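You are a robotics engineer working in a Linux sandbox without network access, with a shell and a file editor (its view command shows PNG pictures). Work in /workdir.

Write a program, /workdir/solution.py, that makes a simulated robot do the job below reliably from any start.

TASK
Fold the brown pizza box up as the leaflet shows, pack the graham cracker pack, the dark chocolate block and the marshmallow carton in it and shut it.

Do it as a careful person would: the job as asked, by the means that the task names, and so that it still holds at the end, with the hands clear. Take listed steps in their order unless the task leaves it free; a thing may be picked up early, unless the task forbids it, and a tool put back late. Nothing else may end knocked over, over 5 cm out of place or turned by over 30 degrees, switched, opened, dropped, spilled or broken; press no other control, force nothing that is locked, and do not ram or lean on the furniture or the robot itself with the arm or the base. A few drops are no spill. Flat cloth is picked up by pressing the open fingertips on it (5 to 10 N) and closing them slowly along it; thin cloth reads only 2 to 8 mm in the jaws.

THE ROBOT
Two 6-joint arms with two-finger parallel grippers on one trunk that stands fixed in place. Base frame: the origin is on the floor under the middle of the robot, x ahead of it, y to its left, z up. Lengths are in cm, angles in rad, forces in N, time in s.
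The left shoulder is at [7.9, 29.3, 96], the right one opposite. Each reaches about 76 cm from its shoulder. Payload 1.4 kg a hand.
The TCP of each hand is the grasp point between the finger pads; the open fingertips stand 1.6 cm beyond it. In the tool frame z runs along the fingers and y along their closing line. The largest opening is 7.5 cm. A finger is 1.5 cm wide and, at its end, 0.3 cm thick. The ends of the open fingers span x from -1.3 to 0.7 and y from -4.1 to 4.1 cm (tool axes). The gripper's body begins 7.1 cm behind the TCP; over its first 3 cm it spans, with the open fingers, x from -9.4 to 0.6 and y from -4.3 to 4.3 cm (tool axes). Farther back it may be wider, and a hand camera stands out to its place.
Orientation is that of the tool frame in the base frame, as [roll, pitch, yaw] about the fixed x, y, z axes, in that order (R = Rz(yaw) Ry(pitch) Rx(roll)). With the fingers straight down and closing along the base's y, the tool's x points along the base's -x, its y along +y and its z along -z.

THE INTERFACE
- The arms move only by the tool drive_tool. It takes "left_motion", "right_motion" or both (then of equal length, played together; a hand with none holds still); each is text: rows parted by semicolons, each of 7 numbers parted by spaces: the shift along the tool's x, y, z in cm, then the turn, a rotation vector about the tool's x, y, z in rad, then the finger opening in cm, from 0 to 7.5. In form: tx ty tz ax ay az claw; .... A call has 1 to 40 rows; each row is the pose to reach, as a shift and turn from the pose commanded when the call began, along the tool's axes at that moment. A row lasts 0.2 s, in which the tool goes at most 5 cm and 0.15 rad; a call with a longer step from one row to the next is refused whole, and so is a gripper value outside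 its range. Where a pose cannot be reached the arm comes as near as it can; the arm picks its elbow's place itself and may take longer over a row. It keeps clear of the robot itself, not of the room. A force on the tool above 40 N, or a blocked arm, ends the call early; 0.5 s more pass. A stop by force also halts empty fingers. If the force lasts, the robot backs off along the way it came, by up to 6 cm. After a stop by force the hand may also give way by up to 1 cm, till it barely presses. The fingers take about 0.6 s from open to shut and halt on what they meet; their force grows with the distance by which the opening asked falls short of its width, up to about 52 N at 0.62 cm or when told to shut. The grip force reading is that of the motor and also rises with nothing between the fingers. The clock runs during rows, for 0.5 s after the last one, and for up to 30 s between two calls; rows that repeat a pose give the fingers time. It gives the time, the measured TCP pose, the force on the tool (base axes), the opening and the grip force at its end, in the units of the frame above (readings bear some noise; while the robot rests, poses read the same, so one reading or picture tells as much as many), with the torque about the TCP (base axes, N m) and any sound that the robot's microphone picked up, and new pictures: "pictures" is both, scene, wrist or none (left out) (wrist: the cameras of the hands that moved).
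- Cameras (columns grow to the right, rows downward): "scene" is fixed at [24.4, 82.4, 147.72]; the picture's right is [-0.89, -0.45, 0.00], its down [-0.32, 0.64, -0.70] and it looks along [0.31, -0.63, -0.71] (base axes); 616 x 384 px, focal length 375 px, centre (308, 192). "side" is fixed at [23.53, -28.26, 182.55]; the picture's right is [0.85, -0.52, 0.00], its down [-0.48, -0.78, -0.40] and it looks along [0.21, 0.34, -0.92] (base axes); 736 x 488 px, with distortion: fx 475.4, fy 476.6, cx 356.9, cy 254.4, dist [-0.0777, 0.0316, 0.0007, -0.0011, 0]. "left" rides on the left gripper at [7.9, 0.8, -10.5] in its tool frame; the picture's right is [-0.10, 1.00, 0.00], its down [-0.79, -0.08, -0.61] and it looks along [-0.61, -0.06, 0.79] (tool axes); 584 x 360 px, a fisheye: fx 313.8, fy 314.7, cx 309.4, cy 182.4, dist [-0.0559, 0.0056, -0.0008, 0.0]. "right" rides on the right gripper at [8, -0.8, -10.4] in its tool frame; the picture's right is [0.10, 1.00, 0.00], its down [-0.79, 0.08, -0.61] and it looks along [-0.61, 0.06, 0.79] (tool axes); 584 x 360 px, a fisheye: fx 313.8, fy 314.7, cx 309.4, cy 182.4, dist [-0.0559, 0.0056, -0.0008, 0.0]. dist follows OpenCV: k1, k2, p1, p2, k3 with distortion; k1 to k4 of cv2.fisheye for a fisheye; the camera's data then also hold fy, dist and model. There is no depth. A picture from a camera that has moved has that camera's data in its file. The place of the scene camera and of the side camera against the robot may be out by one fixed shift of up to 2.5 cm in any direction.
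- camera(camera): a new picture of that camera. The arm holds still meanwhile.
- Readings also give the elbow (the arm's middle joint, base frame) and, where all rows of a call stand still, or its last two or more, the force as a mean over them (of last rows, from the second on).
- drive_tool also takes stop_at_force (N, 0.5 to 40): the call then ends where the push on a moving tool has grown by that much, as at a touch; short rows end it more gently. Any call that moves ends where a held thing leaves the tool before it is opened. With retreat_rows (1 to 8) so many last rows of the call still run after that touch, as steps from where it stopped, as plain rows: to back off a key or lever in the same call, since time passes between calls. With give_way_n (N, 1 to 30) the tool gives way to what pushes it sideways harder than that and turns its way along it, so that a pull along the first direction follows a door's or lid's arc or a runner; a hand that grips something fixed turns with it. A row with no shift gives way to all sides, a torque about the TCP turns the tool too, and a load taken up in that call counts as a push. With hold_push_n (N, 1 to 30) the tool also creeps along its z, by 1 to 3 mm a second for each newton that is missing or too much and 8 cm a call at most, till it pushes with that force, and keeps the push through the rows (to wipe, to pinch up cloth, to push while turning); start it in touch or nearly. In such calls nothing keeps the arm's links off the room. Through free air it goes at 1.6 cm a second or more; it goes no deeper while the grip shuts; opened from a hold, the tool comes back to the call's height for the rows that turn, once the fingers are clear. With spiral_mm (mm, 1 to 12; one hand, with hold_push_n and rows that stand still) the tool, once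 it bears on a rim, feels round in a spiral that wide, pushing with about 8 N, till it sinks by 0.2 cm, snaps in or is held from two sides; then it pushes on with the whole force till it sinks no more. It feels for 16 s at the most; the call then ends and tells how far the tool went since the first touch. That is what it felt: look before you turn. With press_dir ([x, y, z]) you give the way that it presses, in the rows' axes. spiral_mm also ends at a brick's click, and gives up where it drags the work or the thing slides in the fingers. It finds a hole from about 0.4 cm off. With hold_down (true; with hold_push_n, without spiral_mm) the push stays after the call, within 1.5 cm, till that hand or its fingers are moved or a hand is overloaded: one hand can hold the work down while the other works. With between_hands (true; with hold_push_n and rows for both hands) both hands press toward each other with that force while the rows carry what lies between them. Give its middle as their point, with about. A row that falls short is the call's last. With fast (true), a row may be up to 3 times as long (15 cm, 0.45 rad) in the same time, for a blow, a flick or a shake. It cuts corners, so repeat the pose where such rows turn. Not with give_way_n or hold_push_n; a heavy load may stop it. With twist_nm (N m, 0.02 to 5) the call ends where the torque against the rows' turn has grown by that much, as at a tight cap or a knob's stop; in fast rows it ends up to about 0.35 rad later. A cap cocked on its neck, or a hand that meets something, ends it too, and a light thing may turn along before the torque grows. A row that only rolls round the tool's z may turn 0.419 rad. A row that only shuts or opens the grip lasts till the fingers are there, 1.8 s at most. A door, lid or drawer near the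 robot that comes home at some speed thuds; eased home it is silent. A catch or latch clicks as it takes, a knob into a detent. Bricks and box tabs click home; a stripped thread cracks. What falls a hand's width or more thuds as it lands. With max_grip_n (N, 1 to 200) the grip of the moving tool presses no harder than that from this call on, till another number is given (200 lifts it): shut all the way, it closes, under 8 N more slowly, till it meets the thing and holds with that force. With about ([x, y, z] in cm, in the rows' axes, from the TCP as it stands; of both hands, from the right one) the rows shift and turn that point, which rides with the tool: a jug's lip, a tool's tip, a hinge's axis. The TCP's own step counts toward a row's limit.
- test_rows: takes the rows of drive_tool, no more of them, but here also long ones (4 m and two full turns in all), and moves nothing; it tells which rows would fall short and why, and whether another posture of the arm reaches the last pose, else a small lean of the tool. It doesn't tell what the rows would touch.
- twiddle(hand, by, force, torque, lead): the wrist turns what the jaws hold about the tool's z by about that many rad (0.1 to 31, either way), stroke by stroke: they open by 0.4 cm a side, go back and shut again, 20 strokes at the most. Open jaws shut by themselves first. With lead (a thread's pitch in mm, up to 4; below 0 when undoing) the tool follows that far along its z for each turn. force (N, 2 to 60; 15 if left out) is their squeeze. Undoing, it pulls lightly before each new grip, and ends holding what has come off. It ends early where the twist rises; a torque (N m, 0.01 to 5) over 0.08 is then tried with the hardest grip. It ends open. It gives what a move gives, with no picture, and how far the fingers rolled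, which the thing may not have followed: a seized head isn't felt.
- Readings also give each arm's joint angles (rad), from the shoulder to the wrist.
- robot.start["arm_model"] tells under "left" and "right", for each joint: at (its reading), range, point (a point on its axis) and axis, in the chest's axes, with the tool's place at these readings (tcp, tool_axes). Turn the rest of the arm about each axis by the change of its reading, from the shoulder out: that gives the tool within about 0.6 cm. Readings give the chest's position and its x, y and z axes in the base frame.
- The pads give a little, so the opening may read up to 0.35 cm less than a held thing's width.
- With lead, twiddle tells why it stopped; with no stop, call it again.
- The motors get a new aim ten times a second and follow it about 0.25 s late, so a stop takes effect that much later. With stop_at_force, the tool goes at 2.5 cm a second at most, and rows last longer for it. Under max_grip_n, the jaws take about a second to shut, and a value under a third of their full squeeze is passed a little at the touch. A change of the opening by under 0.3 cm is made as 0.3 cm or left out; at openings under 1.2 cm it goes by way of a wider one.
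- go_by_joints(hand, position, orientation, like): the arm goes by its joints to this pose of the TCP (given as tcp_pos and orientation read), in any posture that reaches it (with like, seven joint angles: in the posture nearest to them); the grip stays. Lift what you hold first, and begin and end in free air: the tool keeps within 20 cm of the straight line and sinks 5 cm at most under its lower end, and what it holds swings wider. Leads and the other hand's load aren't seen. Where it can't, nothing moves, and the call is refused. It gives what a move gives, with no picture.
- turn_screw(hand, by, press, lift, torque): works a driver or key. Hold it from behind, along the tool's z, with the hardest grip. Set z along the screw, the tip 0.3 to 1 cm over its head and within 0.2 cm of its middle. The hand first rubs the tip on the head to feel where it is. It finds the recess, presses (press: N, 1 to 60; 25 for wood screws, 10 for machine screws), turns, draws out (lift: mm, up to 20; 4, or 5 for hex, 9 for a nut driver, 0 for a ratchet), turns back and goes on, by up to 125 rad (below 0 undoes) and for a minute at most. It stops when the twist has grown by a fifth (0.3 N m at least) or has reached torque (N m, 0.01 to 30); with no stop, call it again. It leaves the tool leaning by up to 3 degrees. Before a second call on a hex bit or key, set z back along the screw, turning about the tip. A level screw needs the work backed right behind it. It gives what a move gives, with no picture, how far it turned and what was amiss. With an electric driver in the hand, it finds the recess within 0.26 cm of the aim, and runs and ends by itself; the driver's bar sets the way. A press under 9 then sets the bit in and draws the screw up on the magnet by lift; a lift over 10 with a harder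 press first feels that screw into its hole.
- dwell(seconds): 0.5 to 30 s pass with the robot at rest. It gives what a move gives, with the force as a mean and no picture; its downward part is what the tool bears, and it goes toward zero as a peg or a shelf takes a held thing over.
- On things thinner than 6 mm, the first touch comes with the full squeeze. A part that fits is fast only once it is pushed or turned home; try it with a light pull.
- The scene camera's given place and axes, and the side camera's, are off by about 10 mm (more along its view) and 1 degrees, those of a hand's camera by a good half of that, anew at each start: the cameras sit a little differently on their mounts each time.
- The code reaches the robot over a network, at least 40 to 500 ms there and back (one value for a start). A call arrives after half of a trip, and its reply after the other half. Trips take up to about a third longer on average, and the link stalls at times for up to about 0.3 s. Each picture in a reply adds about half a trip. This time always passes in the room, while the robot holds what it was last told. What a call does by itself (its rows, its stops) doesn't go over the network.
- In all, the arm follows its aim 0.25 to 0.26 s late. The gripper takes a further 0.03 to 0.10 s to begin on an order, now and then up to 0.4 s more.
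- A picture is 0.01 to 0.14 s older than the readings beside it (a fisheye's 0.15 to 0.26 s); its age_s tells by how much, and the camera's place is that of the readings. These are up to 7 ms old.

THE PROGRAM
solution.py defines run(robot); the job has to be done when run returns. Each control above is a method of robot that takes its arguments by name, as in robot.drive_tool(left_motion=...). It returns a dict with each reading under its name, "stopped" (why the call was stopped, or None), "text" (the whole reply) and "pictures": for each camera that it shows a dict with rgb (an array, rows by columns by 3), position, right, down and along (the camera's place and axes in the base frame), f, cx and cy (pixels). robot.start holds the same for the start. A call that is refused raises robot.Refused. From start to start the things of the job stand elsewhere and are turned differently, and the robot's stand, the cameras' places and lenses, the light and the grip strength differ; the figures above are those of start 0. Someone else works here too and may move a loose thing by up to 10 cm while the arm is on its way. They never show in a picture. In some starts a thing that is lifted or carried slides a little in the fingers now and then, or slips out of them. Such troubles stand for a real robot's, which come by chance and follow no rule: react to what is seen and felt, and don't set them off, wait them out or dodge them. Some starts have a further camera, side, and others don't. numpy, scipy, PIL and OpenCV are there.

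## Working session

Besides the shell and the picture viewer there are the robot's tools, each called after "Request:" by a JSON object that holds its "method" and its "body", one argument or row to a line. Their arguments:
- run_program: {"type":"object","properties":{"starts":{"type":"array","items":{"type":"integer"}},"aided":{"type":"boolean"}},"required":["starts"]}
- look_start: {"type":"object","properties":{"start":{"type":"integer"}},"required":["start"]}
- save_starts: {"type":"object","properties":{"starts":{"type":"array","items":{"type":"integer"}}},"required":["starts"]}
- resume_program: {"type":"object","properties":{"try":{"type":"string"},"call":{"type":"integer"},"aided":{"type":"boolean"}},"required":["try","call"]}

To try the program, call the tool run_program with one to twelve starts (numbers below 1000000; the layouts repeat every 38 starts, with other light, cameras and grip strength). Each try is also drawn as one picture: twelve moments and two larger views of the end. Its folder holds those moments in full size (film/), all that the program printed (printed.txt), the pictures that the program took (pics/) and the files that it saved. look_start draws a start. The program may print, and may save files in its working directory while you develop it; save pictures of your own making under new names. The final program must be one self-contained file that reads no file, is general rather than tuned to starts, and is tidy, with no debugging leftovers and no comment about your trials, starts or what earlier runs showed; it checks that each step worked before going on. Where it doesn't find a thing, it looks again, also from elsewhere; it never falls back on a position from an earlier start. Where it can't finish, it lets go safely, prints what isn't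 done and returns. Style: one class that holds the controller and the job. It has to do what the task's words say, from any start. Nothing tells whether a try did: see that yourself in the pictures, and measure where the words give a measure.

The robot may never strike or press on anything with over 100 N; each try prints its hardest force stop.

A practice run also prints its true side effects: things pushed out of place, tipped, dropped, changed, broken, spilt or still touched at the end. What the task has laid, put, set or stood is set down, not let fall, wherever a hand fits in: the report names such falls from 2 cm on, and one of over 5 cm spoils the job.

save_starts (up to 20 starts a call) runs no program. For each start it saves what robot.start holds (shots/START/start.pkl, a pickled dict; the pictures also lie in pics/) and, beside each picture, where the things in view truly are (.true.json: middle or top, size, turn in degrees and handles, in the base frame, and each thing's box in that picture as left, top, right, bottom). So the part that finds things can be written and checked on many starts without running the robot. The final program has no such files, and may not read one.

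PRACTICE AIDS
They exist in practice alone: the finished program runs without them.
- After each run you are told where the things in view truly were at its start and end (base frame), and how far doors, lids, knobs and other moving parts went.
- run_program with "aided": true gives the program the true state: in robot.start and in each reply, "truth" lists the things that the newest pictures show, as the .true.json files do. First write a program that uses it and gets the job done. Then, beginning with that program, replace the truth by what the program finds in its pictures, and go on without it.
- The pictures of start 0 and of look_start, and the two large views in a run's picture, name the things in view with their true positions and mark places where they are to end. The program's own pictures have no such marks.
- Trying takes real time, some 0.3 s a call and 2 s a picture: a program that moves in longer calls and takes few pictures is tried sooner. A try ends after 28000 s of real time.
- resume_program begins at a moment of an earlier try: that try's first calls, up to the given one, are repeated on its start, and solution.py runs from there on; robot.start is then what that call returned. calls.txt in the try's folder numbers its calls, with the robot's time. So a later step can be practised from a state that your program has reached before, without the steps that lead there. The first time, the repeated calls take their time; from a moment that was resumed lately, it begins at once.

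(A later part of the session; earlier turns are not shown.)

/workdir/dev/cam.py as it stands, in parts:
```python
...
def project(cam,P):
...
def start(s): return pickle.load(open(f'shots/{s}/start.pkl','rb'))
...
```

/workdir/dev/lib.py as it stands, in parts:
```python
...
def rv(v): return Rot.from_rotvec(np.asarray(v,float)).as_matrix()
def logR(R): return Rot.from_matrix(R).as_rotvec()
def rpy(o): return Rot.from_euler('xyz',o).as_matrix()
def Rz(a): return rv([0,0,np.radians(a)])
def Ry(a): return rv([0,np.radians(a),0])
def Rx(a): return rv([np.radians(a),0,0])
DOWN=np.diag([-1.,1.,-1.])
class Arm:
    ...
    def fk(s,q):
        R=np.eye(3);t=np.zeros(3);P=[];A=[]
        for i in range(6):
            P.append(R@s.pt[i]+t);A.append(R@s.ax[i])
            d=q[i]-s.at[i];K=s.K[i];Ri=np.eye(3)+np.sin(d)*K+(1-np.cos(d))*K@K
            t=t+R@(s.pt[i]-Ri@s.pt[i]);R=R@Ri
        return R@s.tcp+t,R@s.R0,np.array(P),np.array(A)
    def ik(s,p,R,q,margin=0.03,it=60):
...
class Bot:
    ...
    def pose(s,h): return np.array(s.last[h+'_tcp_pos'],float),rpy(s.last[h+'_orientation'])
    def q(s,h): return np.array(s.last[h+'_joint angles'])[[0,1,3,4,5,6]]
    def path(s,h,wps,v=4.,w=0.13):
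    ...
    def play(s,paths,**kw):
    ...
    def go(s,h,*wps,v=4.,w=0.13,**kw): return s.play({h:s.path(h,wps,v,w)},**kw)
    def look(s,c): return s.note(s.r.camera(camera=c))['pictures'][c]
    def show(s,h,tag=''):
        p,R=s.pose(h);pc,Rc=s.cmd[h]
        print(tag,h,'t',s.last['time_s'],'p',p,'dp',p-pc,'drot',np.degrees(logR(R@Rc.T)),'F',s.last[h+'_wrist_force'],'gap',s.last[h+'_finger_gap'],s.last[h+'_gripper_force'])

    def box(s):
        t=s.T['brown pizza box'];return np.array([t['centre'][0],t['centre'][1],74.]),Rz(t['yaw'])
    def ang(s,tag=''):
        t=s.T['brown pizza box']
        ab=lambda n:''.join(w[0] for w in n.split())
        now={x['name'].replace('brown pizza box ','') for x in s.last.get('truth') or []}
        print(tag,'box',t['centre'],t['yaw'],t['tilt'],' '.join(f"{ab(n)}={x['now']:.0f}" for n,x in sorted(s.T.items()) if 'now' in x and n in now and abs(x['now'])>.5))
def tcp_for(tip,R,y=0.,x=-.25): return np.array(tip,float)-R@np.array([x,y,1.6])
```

View /workdir/view/a.png

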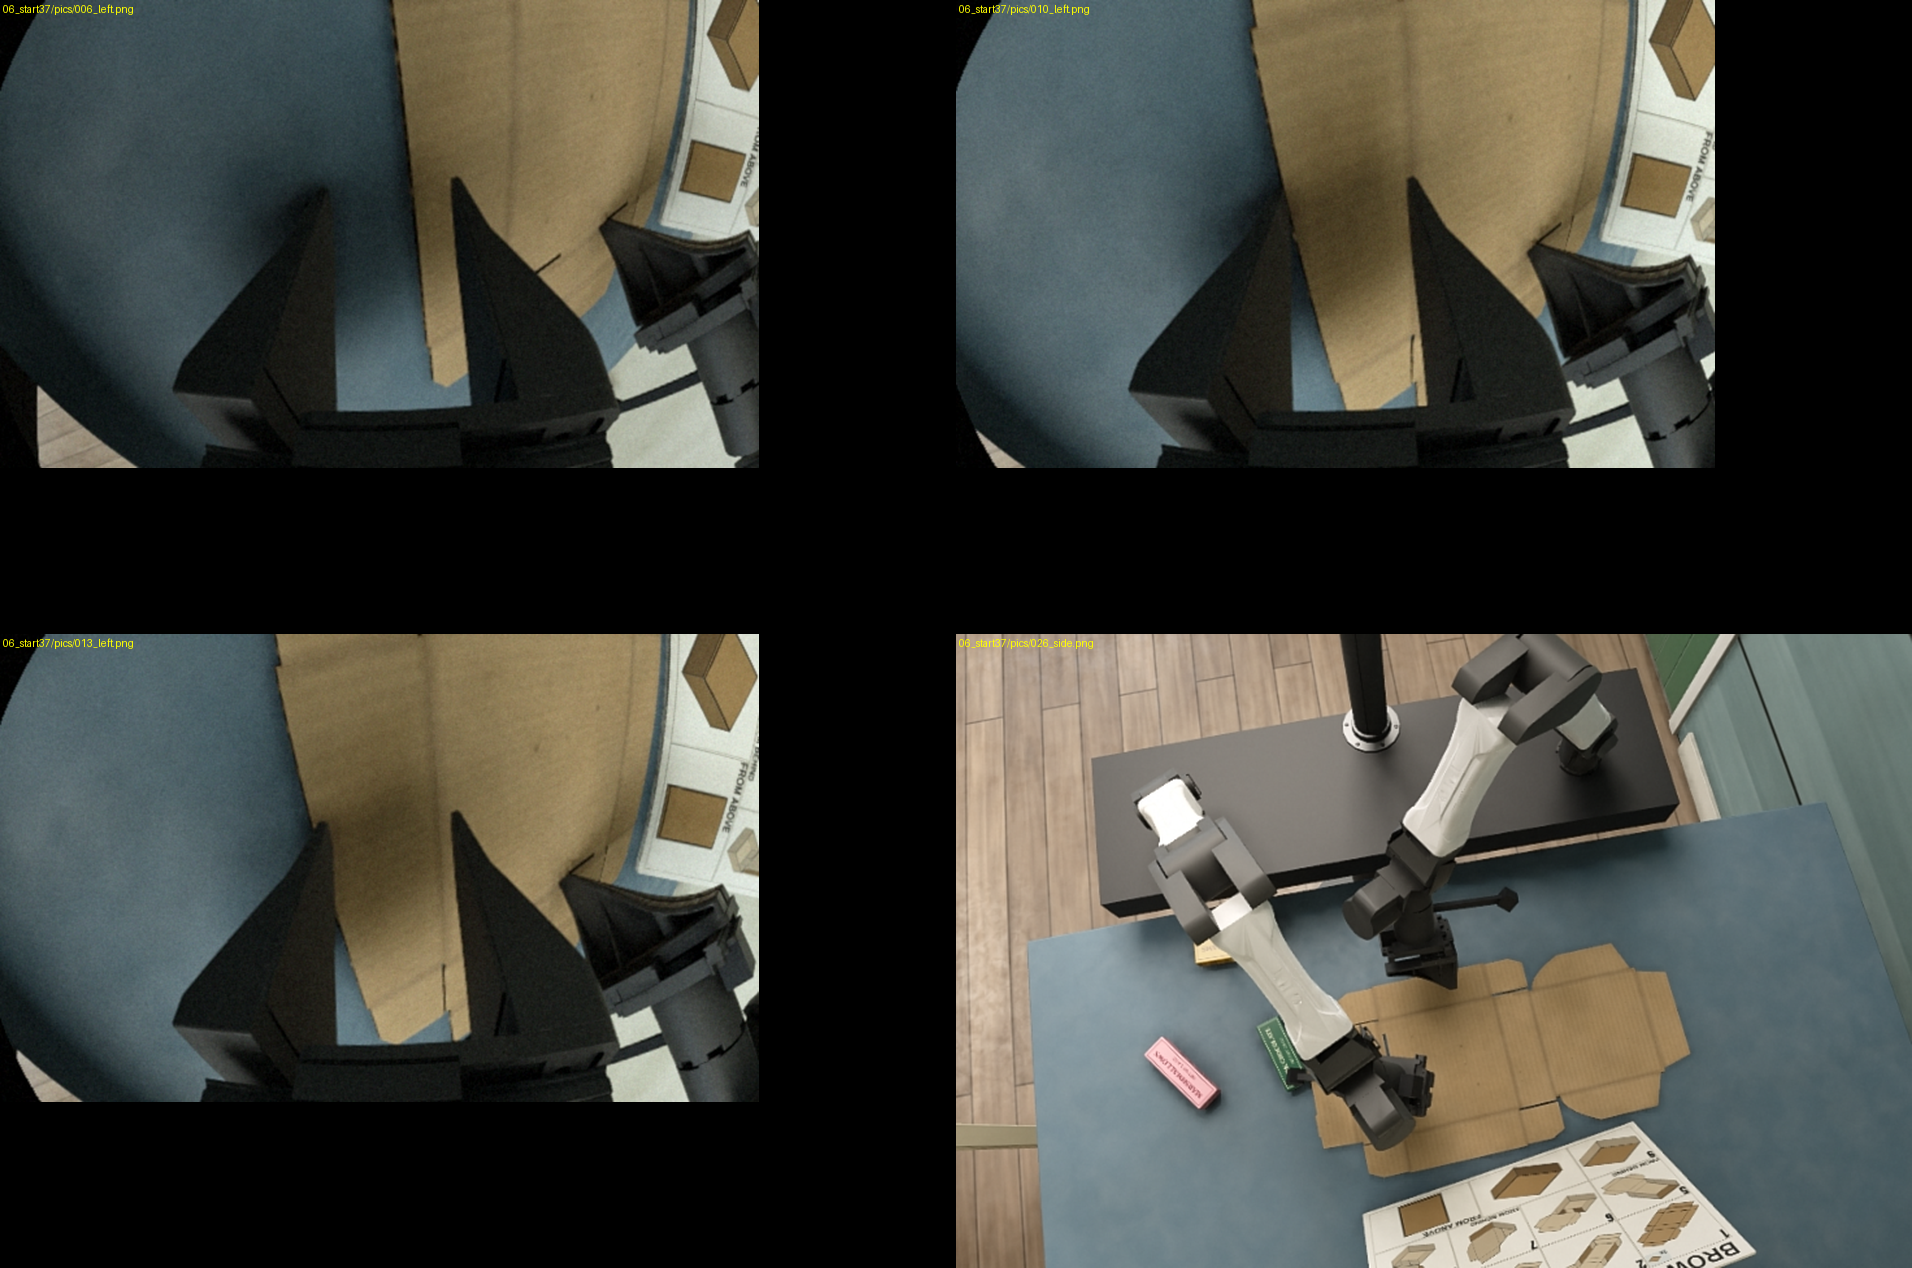

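```bash
cd /workdir; cat >> dev/lib.py <<'E'
import sys as _s, builtins as _b
def tolog():
    f=open('log.txt','w',buffering=1);_s.stdout=f
E
cat > solution.py <<'E'
import sys,os
sys.path.insert(0,'/workdir/dev')
from lib import *
def run(robot):
    tolog()
    b=Bot(robot);c,Rb=b.box();W=lambda x,y,z:c+Rb@[x,y,z]
    R=Rb@Ry(-30)@Rz(-90)@DOWN;g=4;y=g/2
    y*=-np.sign((Rb.T@R[:,1])[0])
    T=lambda x,z:tcp_for(W(x,4,z),R,y)
    b.go('left',(T(-16.5,8),R,g),(T(-16.5,2),R,g));b.show('left')
    Rr=Rb@Rz(70)@Ry(-30)@DOWN
    b.go('right',(tcp_for(W(2,-7,8),Rr),Rr,0),(tcp_for(W(2,-7,2),Rr),Rr,0));b.show('right')
    for z in (1,.5,0,-.5,-1,-1.5):
        b.go('right',(tcp_for(W(2,-7,z),Rr),Rr,0),v=.3);b.show('right',z)
    for z in (1,.5,0,-.5,-1,-1.5,-1):
        b.go('left',(T(-16.5,z),R,g),v=.3);b.show('left',z)
    for x,z in ((-14.5,-1),(-13.9,-1),(-13.5,-1),(-13.0,-.8),(-12.8,0),(-12.7,.5),(-12.5,1.2),(-12.,2),(-11.5,2.5),(-10,3),(-8.5,3),(-7,3),(-6,2.5),(-10,3),(-13,3)):
        b.go('left',(T(x,z),R,g),v=.5,pictures='wrist' if x in(-13.,-12.5,-10) else None);b.show('left',(x,z));b.ang()
    robot.dwell(seconds=20);b.look('side');b.ang()
E
```

```text
(no output)
```

Request:
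{"method": "run_program", "body": {
  "starts": [37],
  "aided": true
}}

```text
start 37: the program ran to its end; ended at 66 s after 32 calls; force stops 0; side effects: snack box is still touched; picture: runs/007_start37/film.png
truly, at the start (base frame, cm): brown pizza box middle [46.6, 2.2, 74.1], turned 2.0 degrees; graham cracker pack middle [22.1, -27.0, 75.1], turned -92.0 degrees; brown pizza box inside top [46.6, 2.4, 74.3], turned 2.0 degrees; dark chocolate block middle [40.6, -22.0, 74.8], turned -162.0 degrees; marshmallow carton middle [40.9, -37.2, 75.3], turned -142.0 degrees; brown pizza box left side middle [35.2, 1.8, 74.1], turned to -0.0 degrees (shut 90.0, open 0.0); brown pizza box left front ear middle [35.6, -9.9, 74.1], turned to -0.0 degrees (shut 90.0, open 0.0); brown pizza box left back ear middle [34.9, 13.6, 74.1], turned to 0.0 degrees (shut 90.0, open 0.0); brown pizza box front wall middle [47.0, -9.7, 74.1], turned to -0.0 degrees (shut 90.0, open 0.0); brown pizza box wall top middle [47.1, -12.8, 74.1], turned to -0.0 degrees (shut 90.0, open 0.0); brown pizza box inner wall middle [47.2, -15.9, 74.1], turned to -0.0 degrees (shut 90.0, open 0.0); brown pizza box back wall middle [46.3, 14.1, 74.1], turned to -0.0 degrees (shut 90.0, open 0.0); brown pizza box left lid wing middle [35.6, 25.5, 74.1], turned to 0.0 degrees (shut 90.0, open 0.0); brown pizza box right side middle [58.1, 2.5, 74.1], turned to -0.0 degrees (shut 90.0, open 0.0); brown pizza box right front ear middle [58.4, -9.2, 74.1], turned to -0.0 degrees (shut 90.0, open 0.0); brown pizza box lid middle [46.0, 25.5, 74.1], turned to 0.0 degrees (shut 90.0, open 0.0)
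truly, at the end (base frame, cm): brown pizza box middle [46.9, 2.3, 74.1], turned 2.0 degrees; graham cracker pack middle [22.1, -27.0, 75.1], turned -92.0 degrees; brown pizza box inside top [46.9, 2.5, 74.3], turned 2.0 degrees; dark chocolate block middle [40.6, -22.0, 74.8], turned -162.0 degrees; marshmallow carton middle [40.9, -37.2, 75.3], turned -142.0 degrees; brown pizza box front wall middle [47.2, -9.6, 74.2], turned to 0.0 degrees (shut 90.0, open 0.0); brown pizza box left side middle [35.5, 2.0, 74.1], turned to -0.0 degrees (shut 90.0, open 0.0); brown pizza box wall top middle [47.3, -12.7, 74.2], turned to -0.0 degrees (shut 90.0, open 0.0); brown pizza box inner wall middle [47.4, -15.7, 74.2], turned to -0.0 degrees (shut 90.0, open 0.0); brown pizza box right front ear middle [58.6, -9.0, 74.2], turned to 0.0 degrees (shut 90.0, open 0.0); brown pizza box left back ear middle [35.1, 13.7, 74.2], turned to 0.0 degrees (shut 90.0, open 0.0); brown pizza box right side middle [58.3, 2.7, 74.2], turned to 0.0 degrees (shut 90.0, open 0.0); brown pizza box left front ear middle [35.8, -9.8, 74.2], turned to 0.0 degrees (shut 90.0, open 0.0); brown pizza box back wall middle [46.5, 14.3, 74.1], turned to -0.0 degrees (shut 90.0, open 0.0); brown pizza box left lid wing middle [35.7, 25.7, 74.2], turned to 0.0 degrees (shut 90.0, open 0.0); brown pizza box right back ear middle [57.9, 14.5, 74.2], turned to -0.0 degrees (shut 90.0, open 0.0)
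truly, parts that move: brown pizza box left side turns from 90 (shut) to 0 (open) degrees: -0 at the start, -0 to -0 on the way, -0 at the end; brown pizza box left front ear turns from 90 (shut) to 0 (open) degrees: -0 at the start, -0 to -0 on the way, 0 at the end; brown pizza box left back ear turns from 90 (shut) to 0 (open) degrees: 0 at the start, 0 to 0 on the way, 0 at the end; brown pizza box front wall turns from 90 (shut) to 0 (open) degrees: -0 at the start, -0 to -0 on the way, 0 at the end; brown pizza box wall top turns from 90 (shut) to 0 (open) degrees: -0 at the start, -0 to -0 on the way, -0 at the end; brown pizza box inner wall turns from 90 (shut) to 0 (open) degrees: -0 at the start, -0 to -0 on the way, -0 at the end; brown pizza box back wall turns from 90 (shut) to 0 (open) degrees: -0 at the start, -0 to -0 on the way, -0 at the end; brown pizza box left lid wing turns from 90 (shut) to 0 (open) degrees: 0 at the start, 0 to 0 on the way, 0 at the end
```

```bash
cd /workdir; cat $(ls -d runs/* | tail -1)/log.txt | cut -c1-200
```

```text
 left t 3.7 p [30.76  5.77 78.49] dp [-0.13 -0.13  0.1 ] drot [-0.4   0.1   0.02] F [-0.5, 3.6, 1.3] gap 4.0 0.1
 right t 7.1 p [48.46 -5.62 77.37] dp [-0.07  0.07  0.11] drot [ 0.13 -0.23 -0.22] F [0.0, 0.7, 1.0] gap 0.0 38.5
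1 right t 8.6 p [48.58 -5.67 76.51] dp [0.05 0.02 0.25] drot [ 0.02 -0.19 -0.11] F [-0.5, -0.7, 0.1] gap 0.0 38.6
0.5 right t 9.8 p [48.59 -5.64 76.45] dp [0.06 0.05 0.69] drot [ 0.13 -0.23 -0.11] F [-1.7, -0.8, 2.8] gap 0.0 38.6
0 right t 10.9 p [48.59 -5.66 76.38] dp [0.06 0.03 1.12] drot [ 0.13 -0.23 -0.22] F [-4.5, -2.3, 6.8] gap 0.0 38.5
-0.5 right t 12.1 p [48.6  -5.66 76.37] dp [0.07 0.03 1.61] drot [ 0.13 -0.23 -0.22] F [-2.8, -2.1, 6.8] gap 0.0 39.5
-1 right t 13.2 p [48.65 -5.55 76.33] dp [0.12 0.14 2.07] drot [ 0.46  0.04 -0.19] F [-6.2, -2.9, 7.6] gap 0.0 38.4
-1.5 right t 14.4 p [48.73 -5.48 76.3 ] dp [0.2  0.21 2.54] drot [ 0.84 -0.09 -0.3 ] F [-4.2, -3.3, 10.6] gap 0.0 38.5
1 left t 16.0 p [30.74  5.8  77.51] dp [-0.15 -0.1   0.12] drot [-0.4   0.1  -0.21] F [-2.1, 4.5, 2.3] gap 4.0 0.1
0.5 left t 17.1 p [30.9   5.8  77.12] dp [ 0.01 -0.1   0.23] drot [-0.52 -0.02 -0.1 ] F [0.6, -0.1, 0.2] gap 4.0 0.0
0 left t 18.3 p [30.86  5.75 76.61] dp [-0.03 -0.15  0.22] drot [-0.52 -0.02 -0.1 ] F [-0.8, 0.8, 1.2] gap 4.0 0.0
-0.5 left t 19.4 p [30.87  5.74 76.2 ] dp [-0.02 -0.16  0.31] drot [-0.4  -0.01 -0.21] F [-1.2, 2.2, 3.3] gap 4.0 0.1
-1 left t 20.6 p [30.89  5.75 76.19] dp [-0.   -0.15  0.8 ] drot [-0.28 -0.12 -0.21] F [-3.5, 1.8, 6.6] gap 3.98 0.0
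-1.5 left t 21.8 p [30.85  5.73 76.16] dp [-0.04 -0.17  1.27] drot [ 0.32 -1.08 -0.5 ] F [-4.0, -0.1, 9.7] gap 3.98 0.2
-1 left t 23.0 p [30.87  5.73 76.19] dp [-0.02 -0.17  0.8 ] drot [ 0.32 -1.08 -0.5 ] F [-3.1, -0.6, 5.2] gap 3.98 0.0
(-14.5, -1) left t 24.7 p [31.07  5.61 76.13] dp [-1.82 -0.36  0.74] drot [ 1.16  2.2  -1.97] F [-12.4, -0.7, 13.1] gap 4.03 1.3
 box [46.8, 2.3, 74.1] 2.0 0 
(-13.9, -1) left t 25.9 p [31.58  5.52 76.12] dp [-1.91 -0.47  0.73] drot [ 0.64  2.48 -1.97] F [-9.6, -1.0, 11.2] gap 4.02 1.2
 box [46.8, 2.3, 74.1] 2.0 0 
(-13.5, -1) left t 26.9 p [32.16  5.43 76.1 ] dp [-1.73 -0.58  0.71] drot [ 0.13  2.52 -1.98] F [-10.2, -0.4, 10.2] gap 4.02 1.0
 box [46.8, 2.3, 74.1] 2.0 0 
(-13.0, -0.8) left t 28.1 p [34.04  5.89 76.1 ] dp [-0.35 -0.14  0.51] drot [-0.83  0.78 -0.22] F [-2.7, 2.6, 5.2] gap 4.0 0.3
 box [46.8, 2.3, 74.1] 2.0 0 
(-12.8, 0) left t 29.3 p [34.11  5.95 76.22] dp [-0.48 -0.08 -0.17] drot [-0.54  0.9  -0.33] F [-1.8, 1.6, 1.2] gap 4.0 0.4
 box [46.8, 2.3, 74.1] 2.0 0 
(-12.7, 0.5) left t 30.5 p [34.29  6.02 76.46] dp [-0.4  -0.02 -0.43] drot [-0.14  0.86 -0.21] F [-0.3, 0.6, -1.6] gap 4.0 0.1
 box [46.8, 2.3, 74.2] 2.0 0 
(-12.5, 1.2) left t 31.6 p [34.58  5.94 77.3 ] dp [-0.31 -0.1  -0.29] drot [-0.31  0.74 -0.21] F [-0.5, 0.3, -2.1] gap 4.0 0.1
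 box [46.8, 2.3, 74.2] 2.0 0 
(-12.0, 2) left t 32.9 p [35.08  6.05 78.12] dp [-0.31 -0.01 -0.27] drot [-0.19  0.51 -0.21] F [0.6, -0.4, -1.6] gap 4.0 0.1
 box [46.8, 2.3, 74.2] 2.0 0 
(-11.5, 2.5) left t 34.1 p [35.62  6.15 78.6 ] dp [-0.27  0.07 -0.29] drot [-0.01  0.4  -0.1 ] F [0.6, -0.2, -1.1] gap 4.0 0.1
 box [46.8, 2.3, 74.2] 2.0 0 
(-10, 3) left t 35.7 p [37.26  6.21 79.4 ] dp [-0.13  0.08  0.01] drot [ 0.01 -0.23  0.02] F [-1.4, 1.1, -0.8] gap 4.0 0.1
 box [46.8, 2.3, 74.1] 2.0 0 
(-8.5, 3) left t 37.1 p [38.81  6.17 79.45] dp [-0.08 -0.01  0.06] drot [-0.11 -0.23  0.02] F [-3.9, 3.6, 2.5] gap 4.0 0.0
 box [46.8, 2.3, 74.1] 2.0 0 
(-7, 3) left t 38.7 p [40.24  6.28 79.58] dp [-0.15  0.04  0.19] drot [-0.22 -0.29  0.02] F [-1.7, 0.3, 0.5] gap 4.0 0.1
 box [46.8, 2.3, 74.1] 2.0 0 
(-6, 2.5) left t 40.0 p [41.17  6.35 79.08] dp [-0.22  0.08  0.19] drot [ 0.   -0.11  0.02] F [-3.9, 3.1, 0.8] gap 4.0 0.0
 box [46.8, 2.3, 74.1] 2.0 0 
(-10, 3) left t 42.6 p [37.46  6.11 79.17] dp [ 0.07 -0.02 -0.22] drot [-0.12  0.11 -0.21] F [0.8, -2.2, -0.8] gap 4.0 0.1
 box [46.8, 2.3, 74.1] 2.0 0 
(-13, 3) left t 44.9 p [34.36  5.96 79.21] dp [-0.03 -0.07 -0.18] drot [-0.12  0.17 -0.21] F [2.2, -1.9, -1.6] gap 4.0 0.2
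 box [46.8, 2.3, 74.1] 2.0 0 
 box [46.9, 2.3, 74.1] 2.0 0 
```

```bash
cd /workdir; cat > dev/t3.py <<'E'
import sys; sys.path.insert(0,'dev')
from lib import *; from cam import *
rows=[]
for h in ('left','right'):
  ims=[];rel=[]
  for s in range(38):
    d=start(s);cam=d['pictures'][h];p=np.array(d[h+'_tcp_pos']);R=rpy(d[h+'_orientation'])
    rel.append(np.r_[R.T@(cam['position']-p),R.T@cam['right'],R.T@cam['along'],cam['f'],cam['cx'],cam['cy'],*cam['rgb'].shape[:2]])
    if s<6:
        im=cv2.resize(cam['rgb'],None,fx=4,fy=4,interpolation=cv2.INTER_CUBIC)
        im=(255*(im/255.)**.6).astype(np.uint8)
        tiles=[]
        for sg in(-1,1):
            uv=project(cam,[p+R@[x,sg*y,z] for x,y,z in((.7,3.75,1.6),(.7,4.05,1.6),(-.8,3.75,1.6),(.7,3.75,-1))])*4+1.5
            for u in uv: cv2.circle(im,tuple(u.astype(int)),3,(255,0,0),-1)
            u=uv[0].astype(int);tiles.append(im[u[1]-90:u[1]+190,u[0]-70:u[0]+70])
        ims.append(np.hstack(tiles))
  rows.append(np.hstack(ims));rel=np.array(rel)
  np.set_printoptions(precision=3);print(h,rel.mean(0),'\n',rel.std(0))
cv2.imwrite('view/a.png',np.vstack(rows)[...,::-1])
E
python3 dev/t3.py
```

```text
left [  7.923   0.773 -10.44   -0.098   0.995   0.     -0.609  -0.06    0.791 313.8   309.4   182.4   360.    584.   ] 
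 [0.038 0.029 0.04  0.001 0.    0.001 0.001 0.001 0.001 0.    0.    0.    0.    0.   ]
right [  7.944  -0.778 -10.405   0.097   0.995  -0.     -0.609   0.06    0.791 313.8   309.4   182.4   360.    584.   ] 
 [0.079 0.039 0.054 0.001 0.    0.001 0.001 0.001 0.001 0.    0.    0.    0.    0.   ]
```

View /workdir/view/a.png

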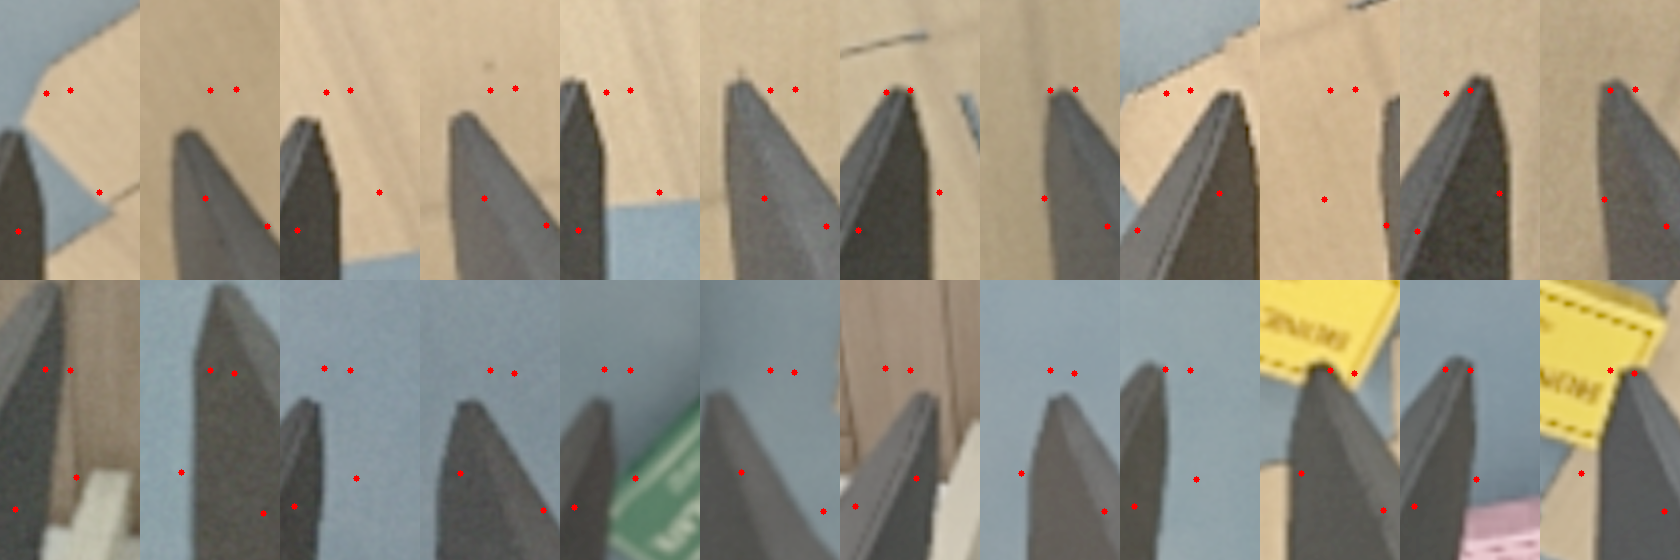

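```bash
cd /workdir; cat >> dev/lib.py <<'E'
def jpath(b,arm,h,p,R,g):
    q0,_=arm.ik(*b.cmd[h],b.q(h));q1,e=arm.ik(p,R,q0)
    if e>.1: return None
    n=max(2,int(np.abs(q1-q0).max()/.1))
    return [(*arm.fk(q0+(q1-q0)*k/n)[:2],g) for k in range(1,n)]+[(p,R,g)]
E
cat > solution.py <<'E'
import sys,os
sys.path.insert(0,'/workdir/dev')
from lib import *
def run(robot):
    tolog()
    b=Bot(robot);c,Rb=b.box();W=lambda x,y,z:c+Rb@[x,y,z]
    A={h:Arm(robot.start['arm_model'][h]) for h in('left','right')}
    rng=np.random.default_rng(1);out=[]
    park={'left':np.array([30,48,92.]),'right':np.array([30,-48,92.])}
    b.play({h:b.path(h,[(park[h],DOWN,7.5)]) for h in park})
    for h in park:
        n=0
        while n<22:
            yaw=rng.uniform(-120,120);tilt=rng.normal(0,18,2)
            R=Rx(tilt[0])@Ry(tilt[1]-5)@Rz(yaw)@DOWN
            tgt=W(rng.uniform(-8,8),rng.uniform(-8,14),0);ax=R@[-.45,0,.89]
            if ax[2]>-.75: continue
            cam=tgt-ax*rng.uniform(25,34);p=cam-R@[7.9,0,-10.5]
            if p[2]<81 or p[0]>52 or p[0]<24 or cam[0]>56 or cam[0]<22: continue
            g=7.5 if n%4<3 else 2.
            wp=jpath(b,A[h],h,p,R,g)
            if wp is None or min(w[0][2] for w in wp)<80 or max(w[0][0] for w in wp)>53: continue
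            b.go(h,*wp,(None,None,g,2),pictures='wrist');b.show(h,n);n+=1
            out.append(dict(h=h,cam=b.last['pictures'][h],pose=b.pose(h),q=b.q(h),g=b.last[h+'_finger_gap'],cmd=b.cmd[h]))
        b.go(h,*jpath(b,A[h],h,park[h],DOWN,7.5))
    pickle.dump((out,robot.start),open('out.pkl','wb'))
E
```

```text
(no output)
```

Request:
{"method": "run_program", "body": {
  "starts": [37],
  "aided": true
}}

```text
start 37: the program ran to its end; ended at 206 s after 47 calls; force stops 0; side effects: none; picture: runs/008_start37/film.png
truly, at the start (base frame, cm): brown pizza box middle [46.6, 2.2, 74.1], turned 2.0 degrees; graham cracker pack middle [22.1, -27.0, 75.1], turned -92.0 degrees; brown pizza box inside top [46.6, 2.4, 74.3], turned 2.0 degrees; dark chocolate block middle [40.6, -22.0, 74.8], turned -162.0 degrees; marshmallow carton middle [40.9, -37.2, 75.3], turned -142.0 degrees; brown pizza box left side middle [35.2, 1.8, 74.1], turned to -0.0 degrees (shut 90.0, open 0.0); brown pizza box left front ear middle [35.6, -9.9, 74.1], turned to -0.0 degrees (shut 90.0, open 0.0); brown pizza box left back ear middle [34.9, 13.6, 74.1], turned to 0.0 degrees (shut 90.0, open 0.0); brown pizza box front wall middle [47.0, -9.7, 74.1], turned to -0.0 degrees (shut 90.0, open 0.0); brown pizza box wall top middle [47.1, -12.8, 74.1], turned to -0.0 degrees (shut 90.0, open 0.0); brown pizza box inner wall middle [47.2, -15.9, 74.1], turned to -0.0 degrees (shut 90.0, open 0.0); brown pizza box back wall middle [46.3, 14.1, 74.1], turned to -0.0 degrees (shut 90.0, open 0.0); brown pizza box left lid wing middle [35.6, 25.5, 74.1], turned to 0.0 degrees (shut 90.0, open 0.0); brown pizza box right side middle [58.1, 2.5, 74.1],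 turned to -0.0 degrees (shut 90.0, open 0.0); brown pizza box right front ear middle [58.4, -9.2, 74.1], turned to -0.0 degrees (shut 90.0, open 0.0); brown pizza box lid middle [46.0, 25.5, 74.1], turned to 0.0 degrees (shut 90.0, open 0.0)
truly, at the end (base frame, cm): brown pizza box middle [46.6, 2.2, 74.1], turned 2.0 degrees; graham cracker pack middle [22.1, -27.0, 75.1], turned -92.0 degrees; brown pizza box inside top [46.6, 2.4, 74.3], turned 2.0 degrees; dark chocolate block middle [40.6, -22.0, 74.8], turned -162.0 degrees; marshmallow carton middle [40.9, -37.2, 75.3], turned -142.0 degrees; brown pizza box lid flap middle [45.6, 36.4, 74.1], turned to 0.0 degrees (shut 90.0, open 0.0); brown pizza box left lid wing middle [35.6, 25.5, 74.1], turned to 0.0 degrees (shut 90.0, open 0.0); brown pizza box lid middle [46.0, 25.5, 74.1], turned to 0.0 degrees (shut 90.0, open 0.0); brown pizza box right lid wing middle [56.3, 26.1, 74.1], turned to 0.0 degrees (shut 90.0, open 0.0); brown pizza box inner wall middle [47.2, -15.9, 74.1], turned to -0.0 degrees (shut 90.0, open 0.0); brown pizza box left back ear middle [34.9, 13.6, 74.1], turned to 0.0 degrees (shut 90.0, open 0.0); brown pizza box left front ear middle [35.6, -9.9, 74.1], turned to -0.0 degrees (shut 90.0, open 0.0); brown pizza box wall top middle [47.1, -12.8, 74.1], turned to -0.0 degrees (shut 90.0, open 0.0); brown pizza box back wall middle [46.3, 14.1, 74.1], turned to -0.0 degrees (shut 90.0, open 0.0); brown pizza box front wall middle [47.0, -9.7, 74.1], turned to -0.0 degrees (shut 90.0, open 0.0)
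truly, parts that move: brown pizza box left side turns from 90 (shut) to 0 (open) degrees: -0 at the start, -0 to -0 on the way, -0 at the end; brown pizza box left front ear turns from 90 (shut) to 0 (open) degrees: -0 at the start, -0 to -0 on the way, -0 at the end; brown pizza box left back ear turns from 90 (shut) to 0 (open) degrees: 0 at the start, 0 to 0 on the way, 0 at the end; brown pizza box front wall turns from 90 (shut) to 0 (open) degrees: -0 at the start, -0 to -0 on the way, -0 at the end; brown pizza box wall top turns from 90 (shut) to 0 (open) degrees: -0 at the start, -0 to -0 on the way, -0 at the end; brown pizza box inner wall turns from 90 (shut) to 0 (open) degrees: -0 at the start, -0 to -0 on the way, -0 at the end; brown pizza box back wall turns from 90 (shut) to 0 (open) degrees: -0 at the start, -0 to -0 on the way, -0 at the end; brown pizza box left lid wing turns from 90 (shut) to 0 (open) degrees: 0 at the start, 0 to 0 on the way, 0 at the end
```

```bash
cd /workdir; grep -v '^[0-9]' $(ls -d runs/* | tail -1)/log.txt | cut -c1-200
```

```text
(no output)
```

```bash
cd /workdir; cat > dev/vis.py <<'E'
from lib import *
from cam import project
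from scipy.optimize import least_squares
from scipy.ndimage import map_coordinates
HALF=.15
def mir(P): return [(-x,y) for x,y in P][::-1]
def flipy(P): return [(x,-y) for x,y in P][::-1]
SIDE=[(8.65,-8.82),(14.15,-8.82),(14.15,8.82),(8.65,8.82)]
EAR=[(8.95,8.82),(14.0,8.82),(14.0,12.9),(13.1,14.7),(8.95,14.7)]
WING=[(8.17,15.3),(9.3,15.75),(10.9,17.1),(12.2,18.9),(12.95,20.6),(12.95,29.7),(8.17,31.4)]
PANELS={
 'base':(None,(0,0),(1,0),[(-8.65,-9.15),(8.65,-9.15),(8.65,9.15),(-8.65,9.15)]),
 'ls':('base',(-8.65,0),(0,1),mir(SIDE)),'rs':('base',(8.65,0),(0,-1),SIDE),
 'lfe':('ls',(0,-8.82),(-1,0),mir(flipy(EAR))),'rfe':('rs',(0,-8.82),(-1,0),flipy(EAR)),
 'lbe':('ls',(0,8.82),(1,0),mir(EAR)),'rbe':('rs',(0,8.82),(1,0),EAR),
 'fw':('base',(0,-9.15),(-1,0),[(-8.75,-14.66),(8.75,-14.66),(8.75,-9.15),(-8.75,-9.15)]),
 'wt':('fw',(0,-14.66),(-1,0),[(-8.3,-15.34),(8.3,-15.34),(8.3,-14.66),(-8.3,-14.66)]),
 'iw':('wt',(0,-15.34),(-1,0),[(-8.2,-20.75),(8.2,-20.75),(8.3,-15.34),(-8.3,-15.34)]),
 'bw':('base',(0,9.16),(1,0),[(-8.75,9.16),(8.75,9.16),(8.75,14.67),(-8.75,14.67)]),
 'l':('bw',(0,14.67),(1,0),[(-8.3,14.67),(8.3,14.67),(8.3,32.0),(-8.3,32.0)]),
 'llw':('l',(-8.17,0),(0,1),mir(WING)),'rlw':('l',(8.17,0),(0,-1),WING),
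 'lf':('l',(0,32.0),(1,0),[(-7.7,32.0),(7.7,32.0),(6.6,36.8),(-6.6,36.8)])}
def frames(ang):
    F={}
    for n,(par,pv,ax,_) in PANELS.items():
        if par is None: F[n]=(np.eye(3),np.array([0,0,HALF]));continue
        R=rv(np.r_[ax,0]*np.radians(ang.get(n,0)));p=np.r_[pv,0.];R0,t0=F[par]
        F[n]=(R0@R,t0+R0@(p-R@p))
    return F
def samples(step=.5):
    S=[]
    for n,(_,_,_,poly) in PANELS.items():
        P=np.array(poly,float)
        for k,(a,b) in enumerate(zip(P,np.roll(P,-1,0))):
            L=np.linalg.norm(b-a);d=(b-a)/L;m=max(1,int(L/step))
            for t in (np.arange(m)+.5)/m: S.append((n,k,*(a+(b-a)*t),d[1],-d[0]))
    return S
S=samples();SN=np.array([s[0] for s in S]);SK=np.array([s[1] for s in S]);SP=np.array([s[2:4] for s in S]);SO=np.array([s[4:6] for s in S])
def inside(poly,Q,m=0.):
    P=np.array(poly,float);D=np.roll(P,-1,0)-P;N=np.c_[D[:,1],-D[:,0]];N/=np.linalg.norm(N,axis=1)[:,None]
    return (Q@N.T-(P*N).sum(1)).max(-1)<m
FREE=~np.any([inside(p[3],SP+.6*SO,.1) for p in PANELS.values()],0)
def moved(cam,x,about=None):
    R=rv(x[3:6]);c=dict(cam);p=np.asarray(cam['position'])
    c['position']=p+x[:3] if about is None else about+R@(p-about)+x[:3]
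    for k in('right','down','along'): c[k]=R@cam[k]
    return c
def feats(rgb):
    f=cv2.GaussianBlur(rgb.astype(np.float32),(0,0),.7)
    return np.log(f[...,0]+12),(f[...,0]-f[...,2])/(f.sum(-1)+20)
def fit_flat(cam,c,Rb,widths=(45,30,16,8,4,3),verbose=False):
    L,C=feats(cam['rgb']);H,Wd=L.shape
    P=c+np.c_[SP[FREE],np.full(FREE.sum(),.3)]@Rb.T;O=np.c_[SO[FREE],np.zeros(FREE.sum())]@Rb.T
    T=np.cross([0,0,1.],O);x=np.zeros(6);about=np.asarray(cam['position'])+cam['along']*14
    for w in widths:
        cm=moved(cam,x,about);uv=project(cm,P);t=project(cm,P+.05*T)-uv;t/=np.linalg.norm(t,axis=1)[:,None]
        n=np.c_[t[:,1],-t[:,0]];n*=np.sign(((project(cm,P+.05*O)-uv)*n).sum(1))[:,None]
        s=np.arange(-w-5,w+5.01,.5);G=uv[:,None]+s[None,:,None]*n[:,None]
        sm=lambda I:np.mean([map_coordinates(I,[G[...,1]+k*t[:,1:2],G[...,0]+k*t[:,0:1]],order=1,cval=np.nan) for k in(-1.5,0,1.5)],0)
        l,ch=sm(L),sm(C);i=np.arange(10,len(s)-10)
        g=np.nan_to_num((l[:,i-2]-l[:,i+2])*(ch[:,i-6]>.07)*(ch[:,i+10]<-.03)*(ch[:,i-10]>.07))
        k=g.argmax(1).clip(1,len(i)-2);r=np.arange(len(k));a,b_,c_=g[r,k-1],g[r,k],g[r,k+1]
        ok=(b_>.1)&(a>0)&(c_>0)&((P-cm['position'])@cm['along']>3)
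        off=s[i][k]+.25*np.clip((a-c_)/np.minimum(a-2*b_+c_,-1e-6),-1,1)
        tgt=uv+off[:,None]*n
        f=lambda x:np.r_[((project(moved(cam,x,about),P[ok])-tgt[ok])*n[ok]).sum(1)/max(.5,w/8),x[:3]/2,x[3:]/.1]
        sol=least_squares(f,x,loss='cauchy',x_scale=[1,1,1,.05,.05,.05]);x=sol.x
    res=np.full(len(P),np.nan);res[ok]=sol.fun[:-6]*.5
    return moved(cam,x,about),res,tgt,np.linalg.inv(sol.jac.T@sol.jac)
def apexes(cam,guess,r=34):
    f=cv2.GaussianBlur(cam['rgb'].astype(np.float32),(0,0),.6).max(-1);out=[]
    for u,v in guess.astype(int):
        w=f[v-r:v+r+14,u-r:u+r];w=cv2.resize(w,None,fx=4,fy=4,interpolation=cv2.INTER_CUBIC)
        th,_=cv2.threshold(w.clip(0,255).astype(np.uint8),0,255,cv2.THRESH_OTSU)
        n,lab,st,_=cv2.connectedComponentsWithStats((w<th).astype(np.uint8))
        k=[i for i in range(1,n) if st[i,1]+st[i,3]==w.shape[0] and st[i,1]>4]
        if not k: out.append([np.nan]*2);continue
        m=lab==max(k,key=lambda i:st[i,4]);top=np.argmax(m.sum(1)>=8)
        out.append([u-r+(np.nonzero(m[top+6])[0].mean()+.5)/4-.5,v-r+(top+.5)/4-.5])
    return np.array(out)
def overlay(cam,c,Rb,ang,sc=1,col=(255,0,0),im=None):
    if im is None: im=cv2.resize(cam['rgb'],None,fx=sc,fy=sc,interpolation=cv2.INTER_CUBIC)
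    F=frames(ang)
    for n in PANELS:
        R,t=F[n];P=c+(np.c_[SP[SN==n],np.zeros((SN==n).sum())]@R.T+t)@Rb.T
        P=P[(P-cam['position'])@cam['along']>1]
        for u in project(cam,P)*sc+(sc-1)/2:
            if np.abs(u).max()<1e4: cv2.circle(im,tuple(np.round(u).astype(int)),1 if sc>1 else 0,col,-1)
    return im
E
cat > dev/t4.py <<'E'
import sys; sys.path.insert(0,'dev')
from vis import *
out,st=pickle.load(open('runs/008_start37/out.pkl','rb'))
t=st['truth'][0];c=np.array([*t['centre'][:2],74.]);Rb=Rz(t['yaw'])
ims=[];RES=[];data=[]
for o in out:
    cam=o['cam'];cm,res,tgt,cov=fit_flat(cam,c,Rb)
    p,R=o['pose'];g=o['g']
    ap=apexes(cam,project(cam,[p+R@[.7,s*(g/2+.15),1.6] for s in(-1,1)]),r=34 if g>5 else 22)
    Rc=np.array([cam[k] for k in('right','down','along')]).T;Rm=np.array([cm[k] for k in('right','down','along')]).T
    dR=Rm@Rc.T;tip=cm['position']+dR@(p-cam['position'])
    print(o['h'][0],o['q'],'n',np.isfinite(res).sum(),'mad %.2f'%np.nanmedian(np.abs(res)),'dp',tip-p,'dR',np.degrees(logR(dR)),ap.ravel().round(1))
    ims.append(overlay(cm,c,Rb,{}));dist=np.linalg.norm(c+np.c_[SP[FREE],np.zeros(FREE.sum())]@Rb.T-cm['position'],axis=1);RES.append(res*dist/314)
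    data.append(dict(o,cm=cm,dR=dR,dp=tip-p,ap=ap,cov=cov,n=np.isfinite(res).sum(),mad=np.nanmedian(np.abs(res))))
pickle.dump((data,st),open('dev/cal37.pkl','wb'))
cv2.imwrite('view/a.png',np.vstack([np.hstack(ims[i:i+2]) for i in(0,24)])[...,::-1])
E
python3 dev/t4.py | awk 'NR%2==1'
```

```text
l [0.77 0.66 1.34 0.93 1.69 0.04] n 160 mad 0.21 dp [ 0.91 -1.33 -0.22] dR [-1.78 -4.09 -1.69] [210.  147.9 391.5 133.1]
l [0.41 0.73 1.19 1.04 1.42 1.91] n 137 mad 0.13 dp [-0.82 -0.3  -0.62] dR [ 0.3  -5.82 -1.24] [209.9 148.1 391.4 133.6]
l [0.4  0.53 1.39 1.11 1.5  0.29] n 196 mad 0.14 dp [ 0.93 -0.51 -0.58] dR [-0.13 -5.45 -1.23] [204.5 147.1 391.9 133.1]
l [0.39 0.44 1.76 0.78 1.42 1.78] n 124 mad 0.13 dp [-0.5  -0.04 -0.68] dR [ 0.46 -6.   -0.95] [210.  147.9 398.2 124.4]
l [ 0.57  0.11  2.07  0.69  1.7  -0.51] n 169 mad 0.19 dp [ 0.49 -2.29  0.02] dR [-0.62 -5.68 -1.02] [210.1 147.9 425.2 129.1]
l [0.31 0.16 2.12 0.58 1.38 1.82] n 114 mad 0.10 dp [-0.56 -0.01 -0.33] dR [ 0.75 -5.89 -1.03] [211.1 141.1   nan   nan]
l [ 0.62  0.1   2.13  0.43  1.72 -1.28] n 168 mad 0.20 dp [-0.41 -2.58  0.78] dR [-0.64 -5.36 -0.98] [210.1 147.6 391.5 133.9]
l [ 0.62  0.68  1.4   1.01  1.48 -1.32] n 139 mad 0.23 dp [-0.27 -2.37 -0.52] dR [-1.46 -5.34 -1.12] [210.  147.9 391.5 133.6]
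l [0.43 0.39 1.68 0.82 1.23 1.55] n 149 mad 0.17 dp [-0.5  -0.35 -1.  ] dR [ 0.08 -6.57 -0.99] [191.9 128.4 391.2 133.6]
l [0.37 0.64 1.44 0.95 1.38 1.79] n 119 mad 0.12 dp [-0.68 -0.2  -0.7 ] dR [ 0.51 -5.84 -1.21] [208.3 147.9 391.2 133.6]
l [0.29 0.15 2.   0.76 1.35 0.65] n 221 mad 0.18 dp [ 0.65 -0.22 -0.38] dR [ 0.71 -5.93 -1.14] [210.5 147.6 390.9 133.4]
r [0.58 0.84 1.18 0.89 1.4  1.98] n 111 mad 0.13 dp [ 0.75 -0.73 -0.95] dR [-2.11  2.62 -0.31] [219.6 145.1 391.8 160.1]
r [0.64 0.77 1.01 1.25 1.41 0.51] n 236 mad 0.17 dp [ 0.24 -0.42 -0.52] dR [-2.2   1.   -0.43] [219.6 145.1 391.8 160.1]
r [0.44 0.25 1.84 0.84 1.33 0.16] n 231 mad 0.16 dp [ 0.01 -0.08 -0.48] dR [-1.56  1.25 -0.33] [219.8 144.9 391.8 160.1]
r [0.65 0.75 1.1  1.04 1.69 1.89] n 143 mad 0.19 dp [ 0.49 -0.46 -0.93] dR [-2.39  1.73 -0.44] [219.8 145.1   nan   nan]
r [0.47 0.86 1.02 1.04 1.26 1.61] n 150 mad 0.19 dp [ 0.37 -0.11 -0.76] dR [-2.17  2.03 -0.2 ] [220.  145.1   nan   nan]
r [ 0.6   0.57  1.46  0.92  1.72 -0.23] n 208 mad 0.14 dp [ 0.03 -0.3  -0.61] dR [-1.74  1.13  0.19] [193.  142.4 391.5 160.1]
r [0.44 1.12 0.85 0.85 0.95 1.31] n 111 mad 0.11 dp [-0.17 -0.36 -0.71] dR [-1.93  0.56 -0.38] [220.  145.1   nan   nan]
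r [1.02 0.61 1.46 0.73 1.78 1.76] n 207 mad 0.19 dp [ 0.62 -1.03 -1.16] dR [-2.88  0.85 -0.08] [219.9 145.1 415.2 150.9]
r [ 0.9   0.55  1.51  0.97  1.93 -0.29] n 129 mad 0.15 dp [ 0.35 -0.63 -0.62] dR [-2.28  0.78 -0.38] [219.6 145.1 391.8 160.1]
r [ 0.89  0.76  1.33  0.85  1.99 -0.3 ] n 161 mad 0.12 dp [ 0.38 -0.82 -0.84] dR [-2.1   0.69 -0.17] [191.9 127.4 391.8 160.1]
r [0.83 0.84 0.89 1.5  1.66 0.29] n 246 mad 0.20 dp [ 0.38 -0.43 -0.6 ] dR [-2.24  0.33 -0.45] [219.5 145.1 391.6 160.1]
```

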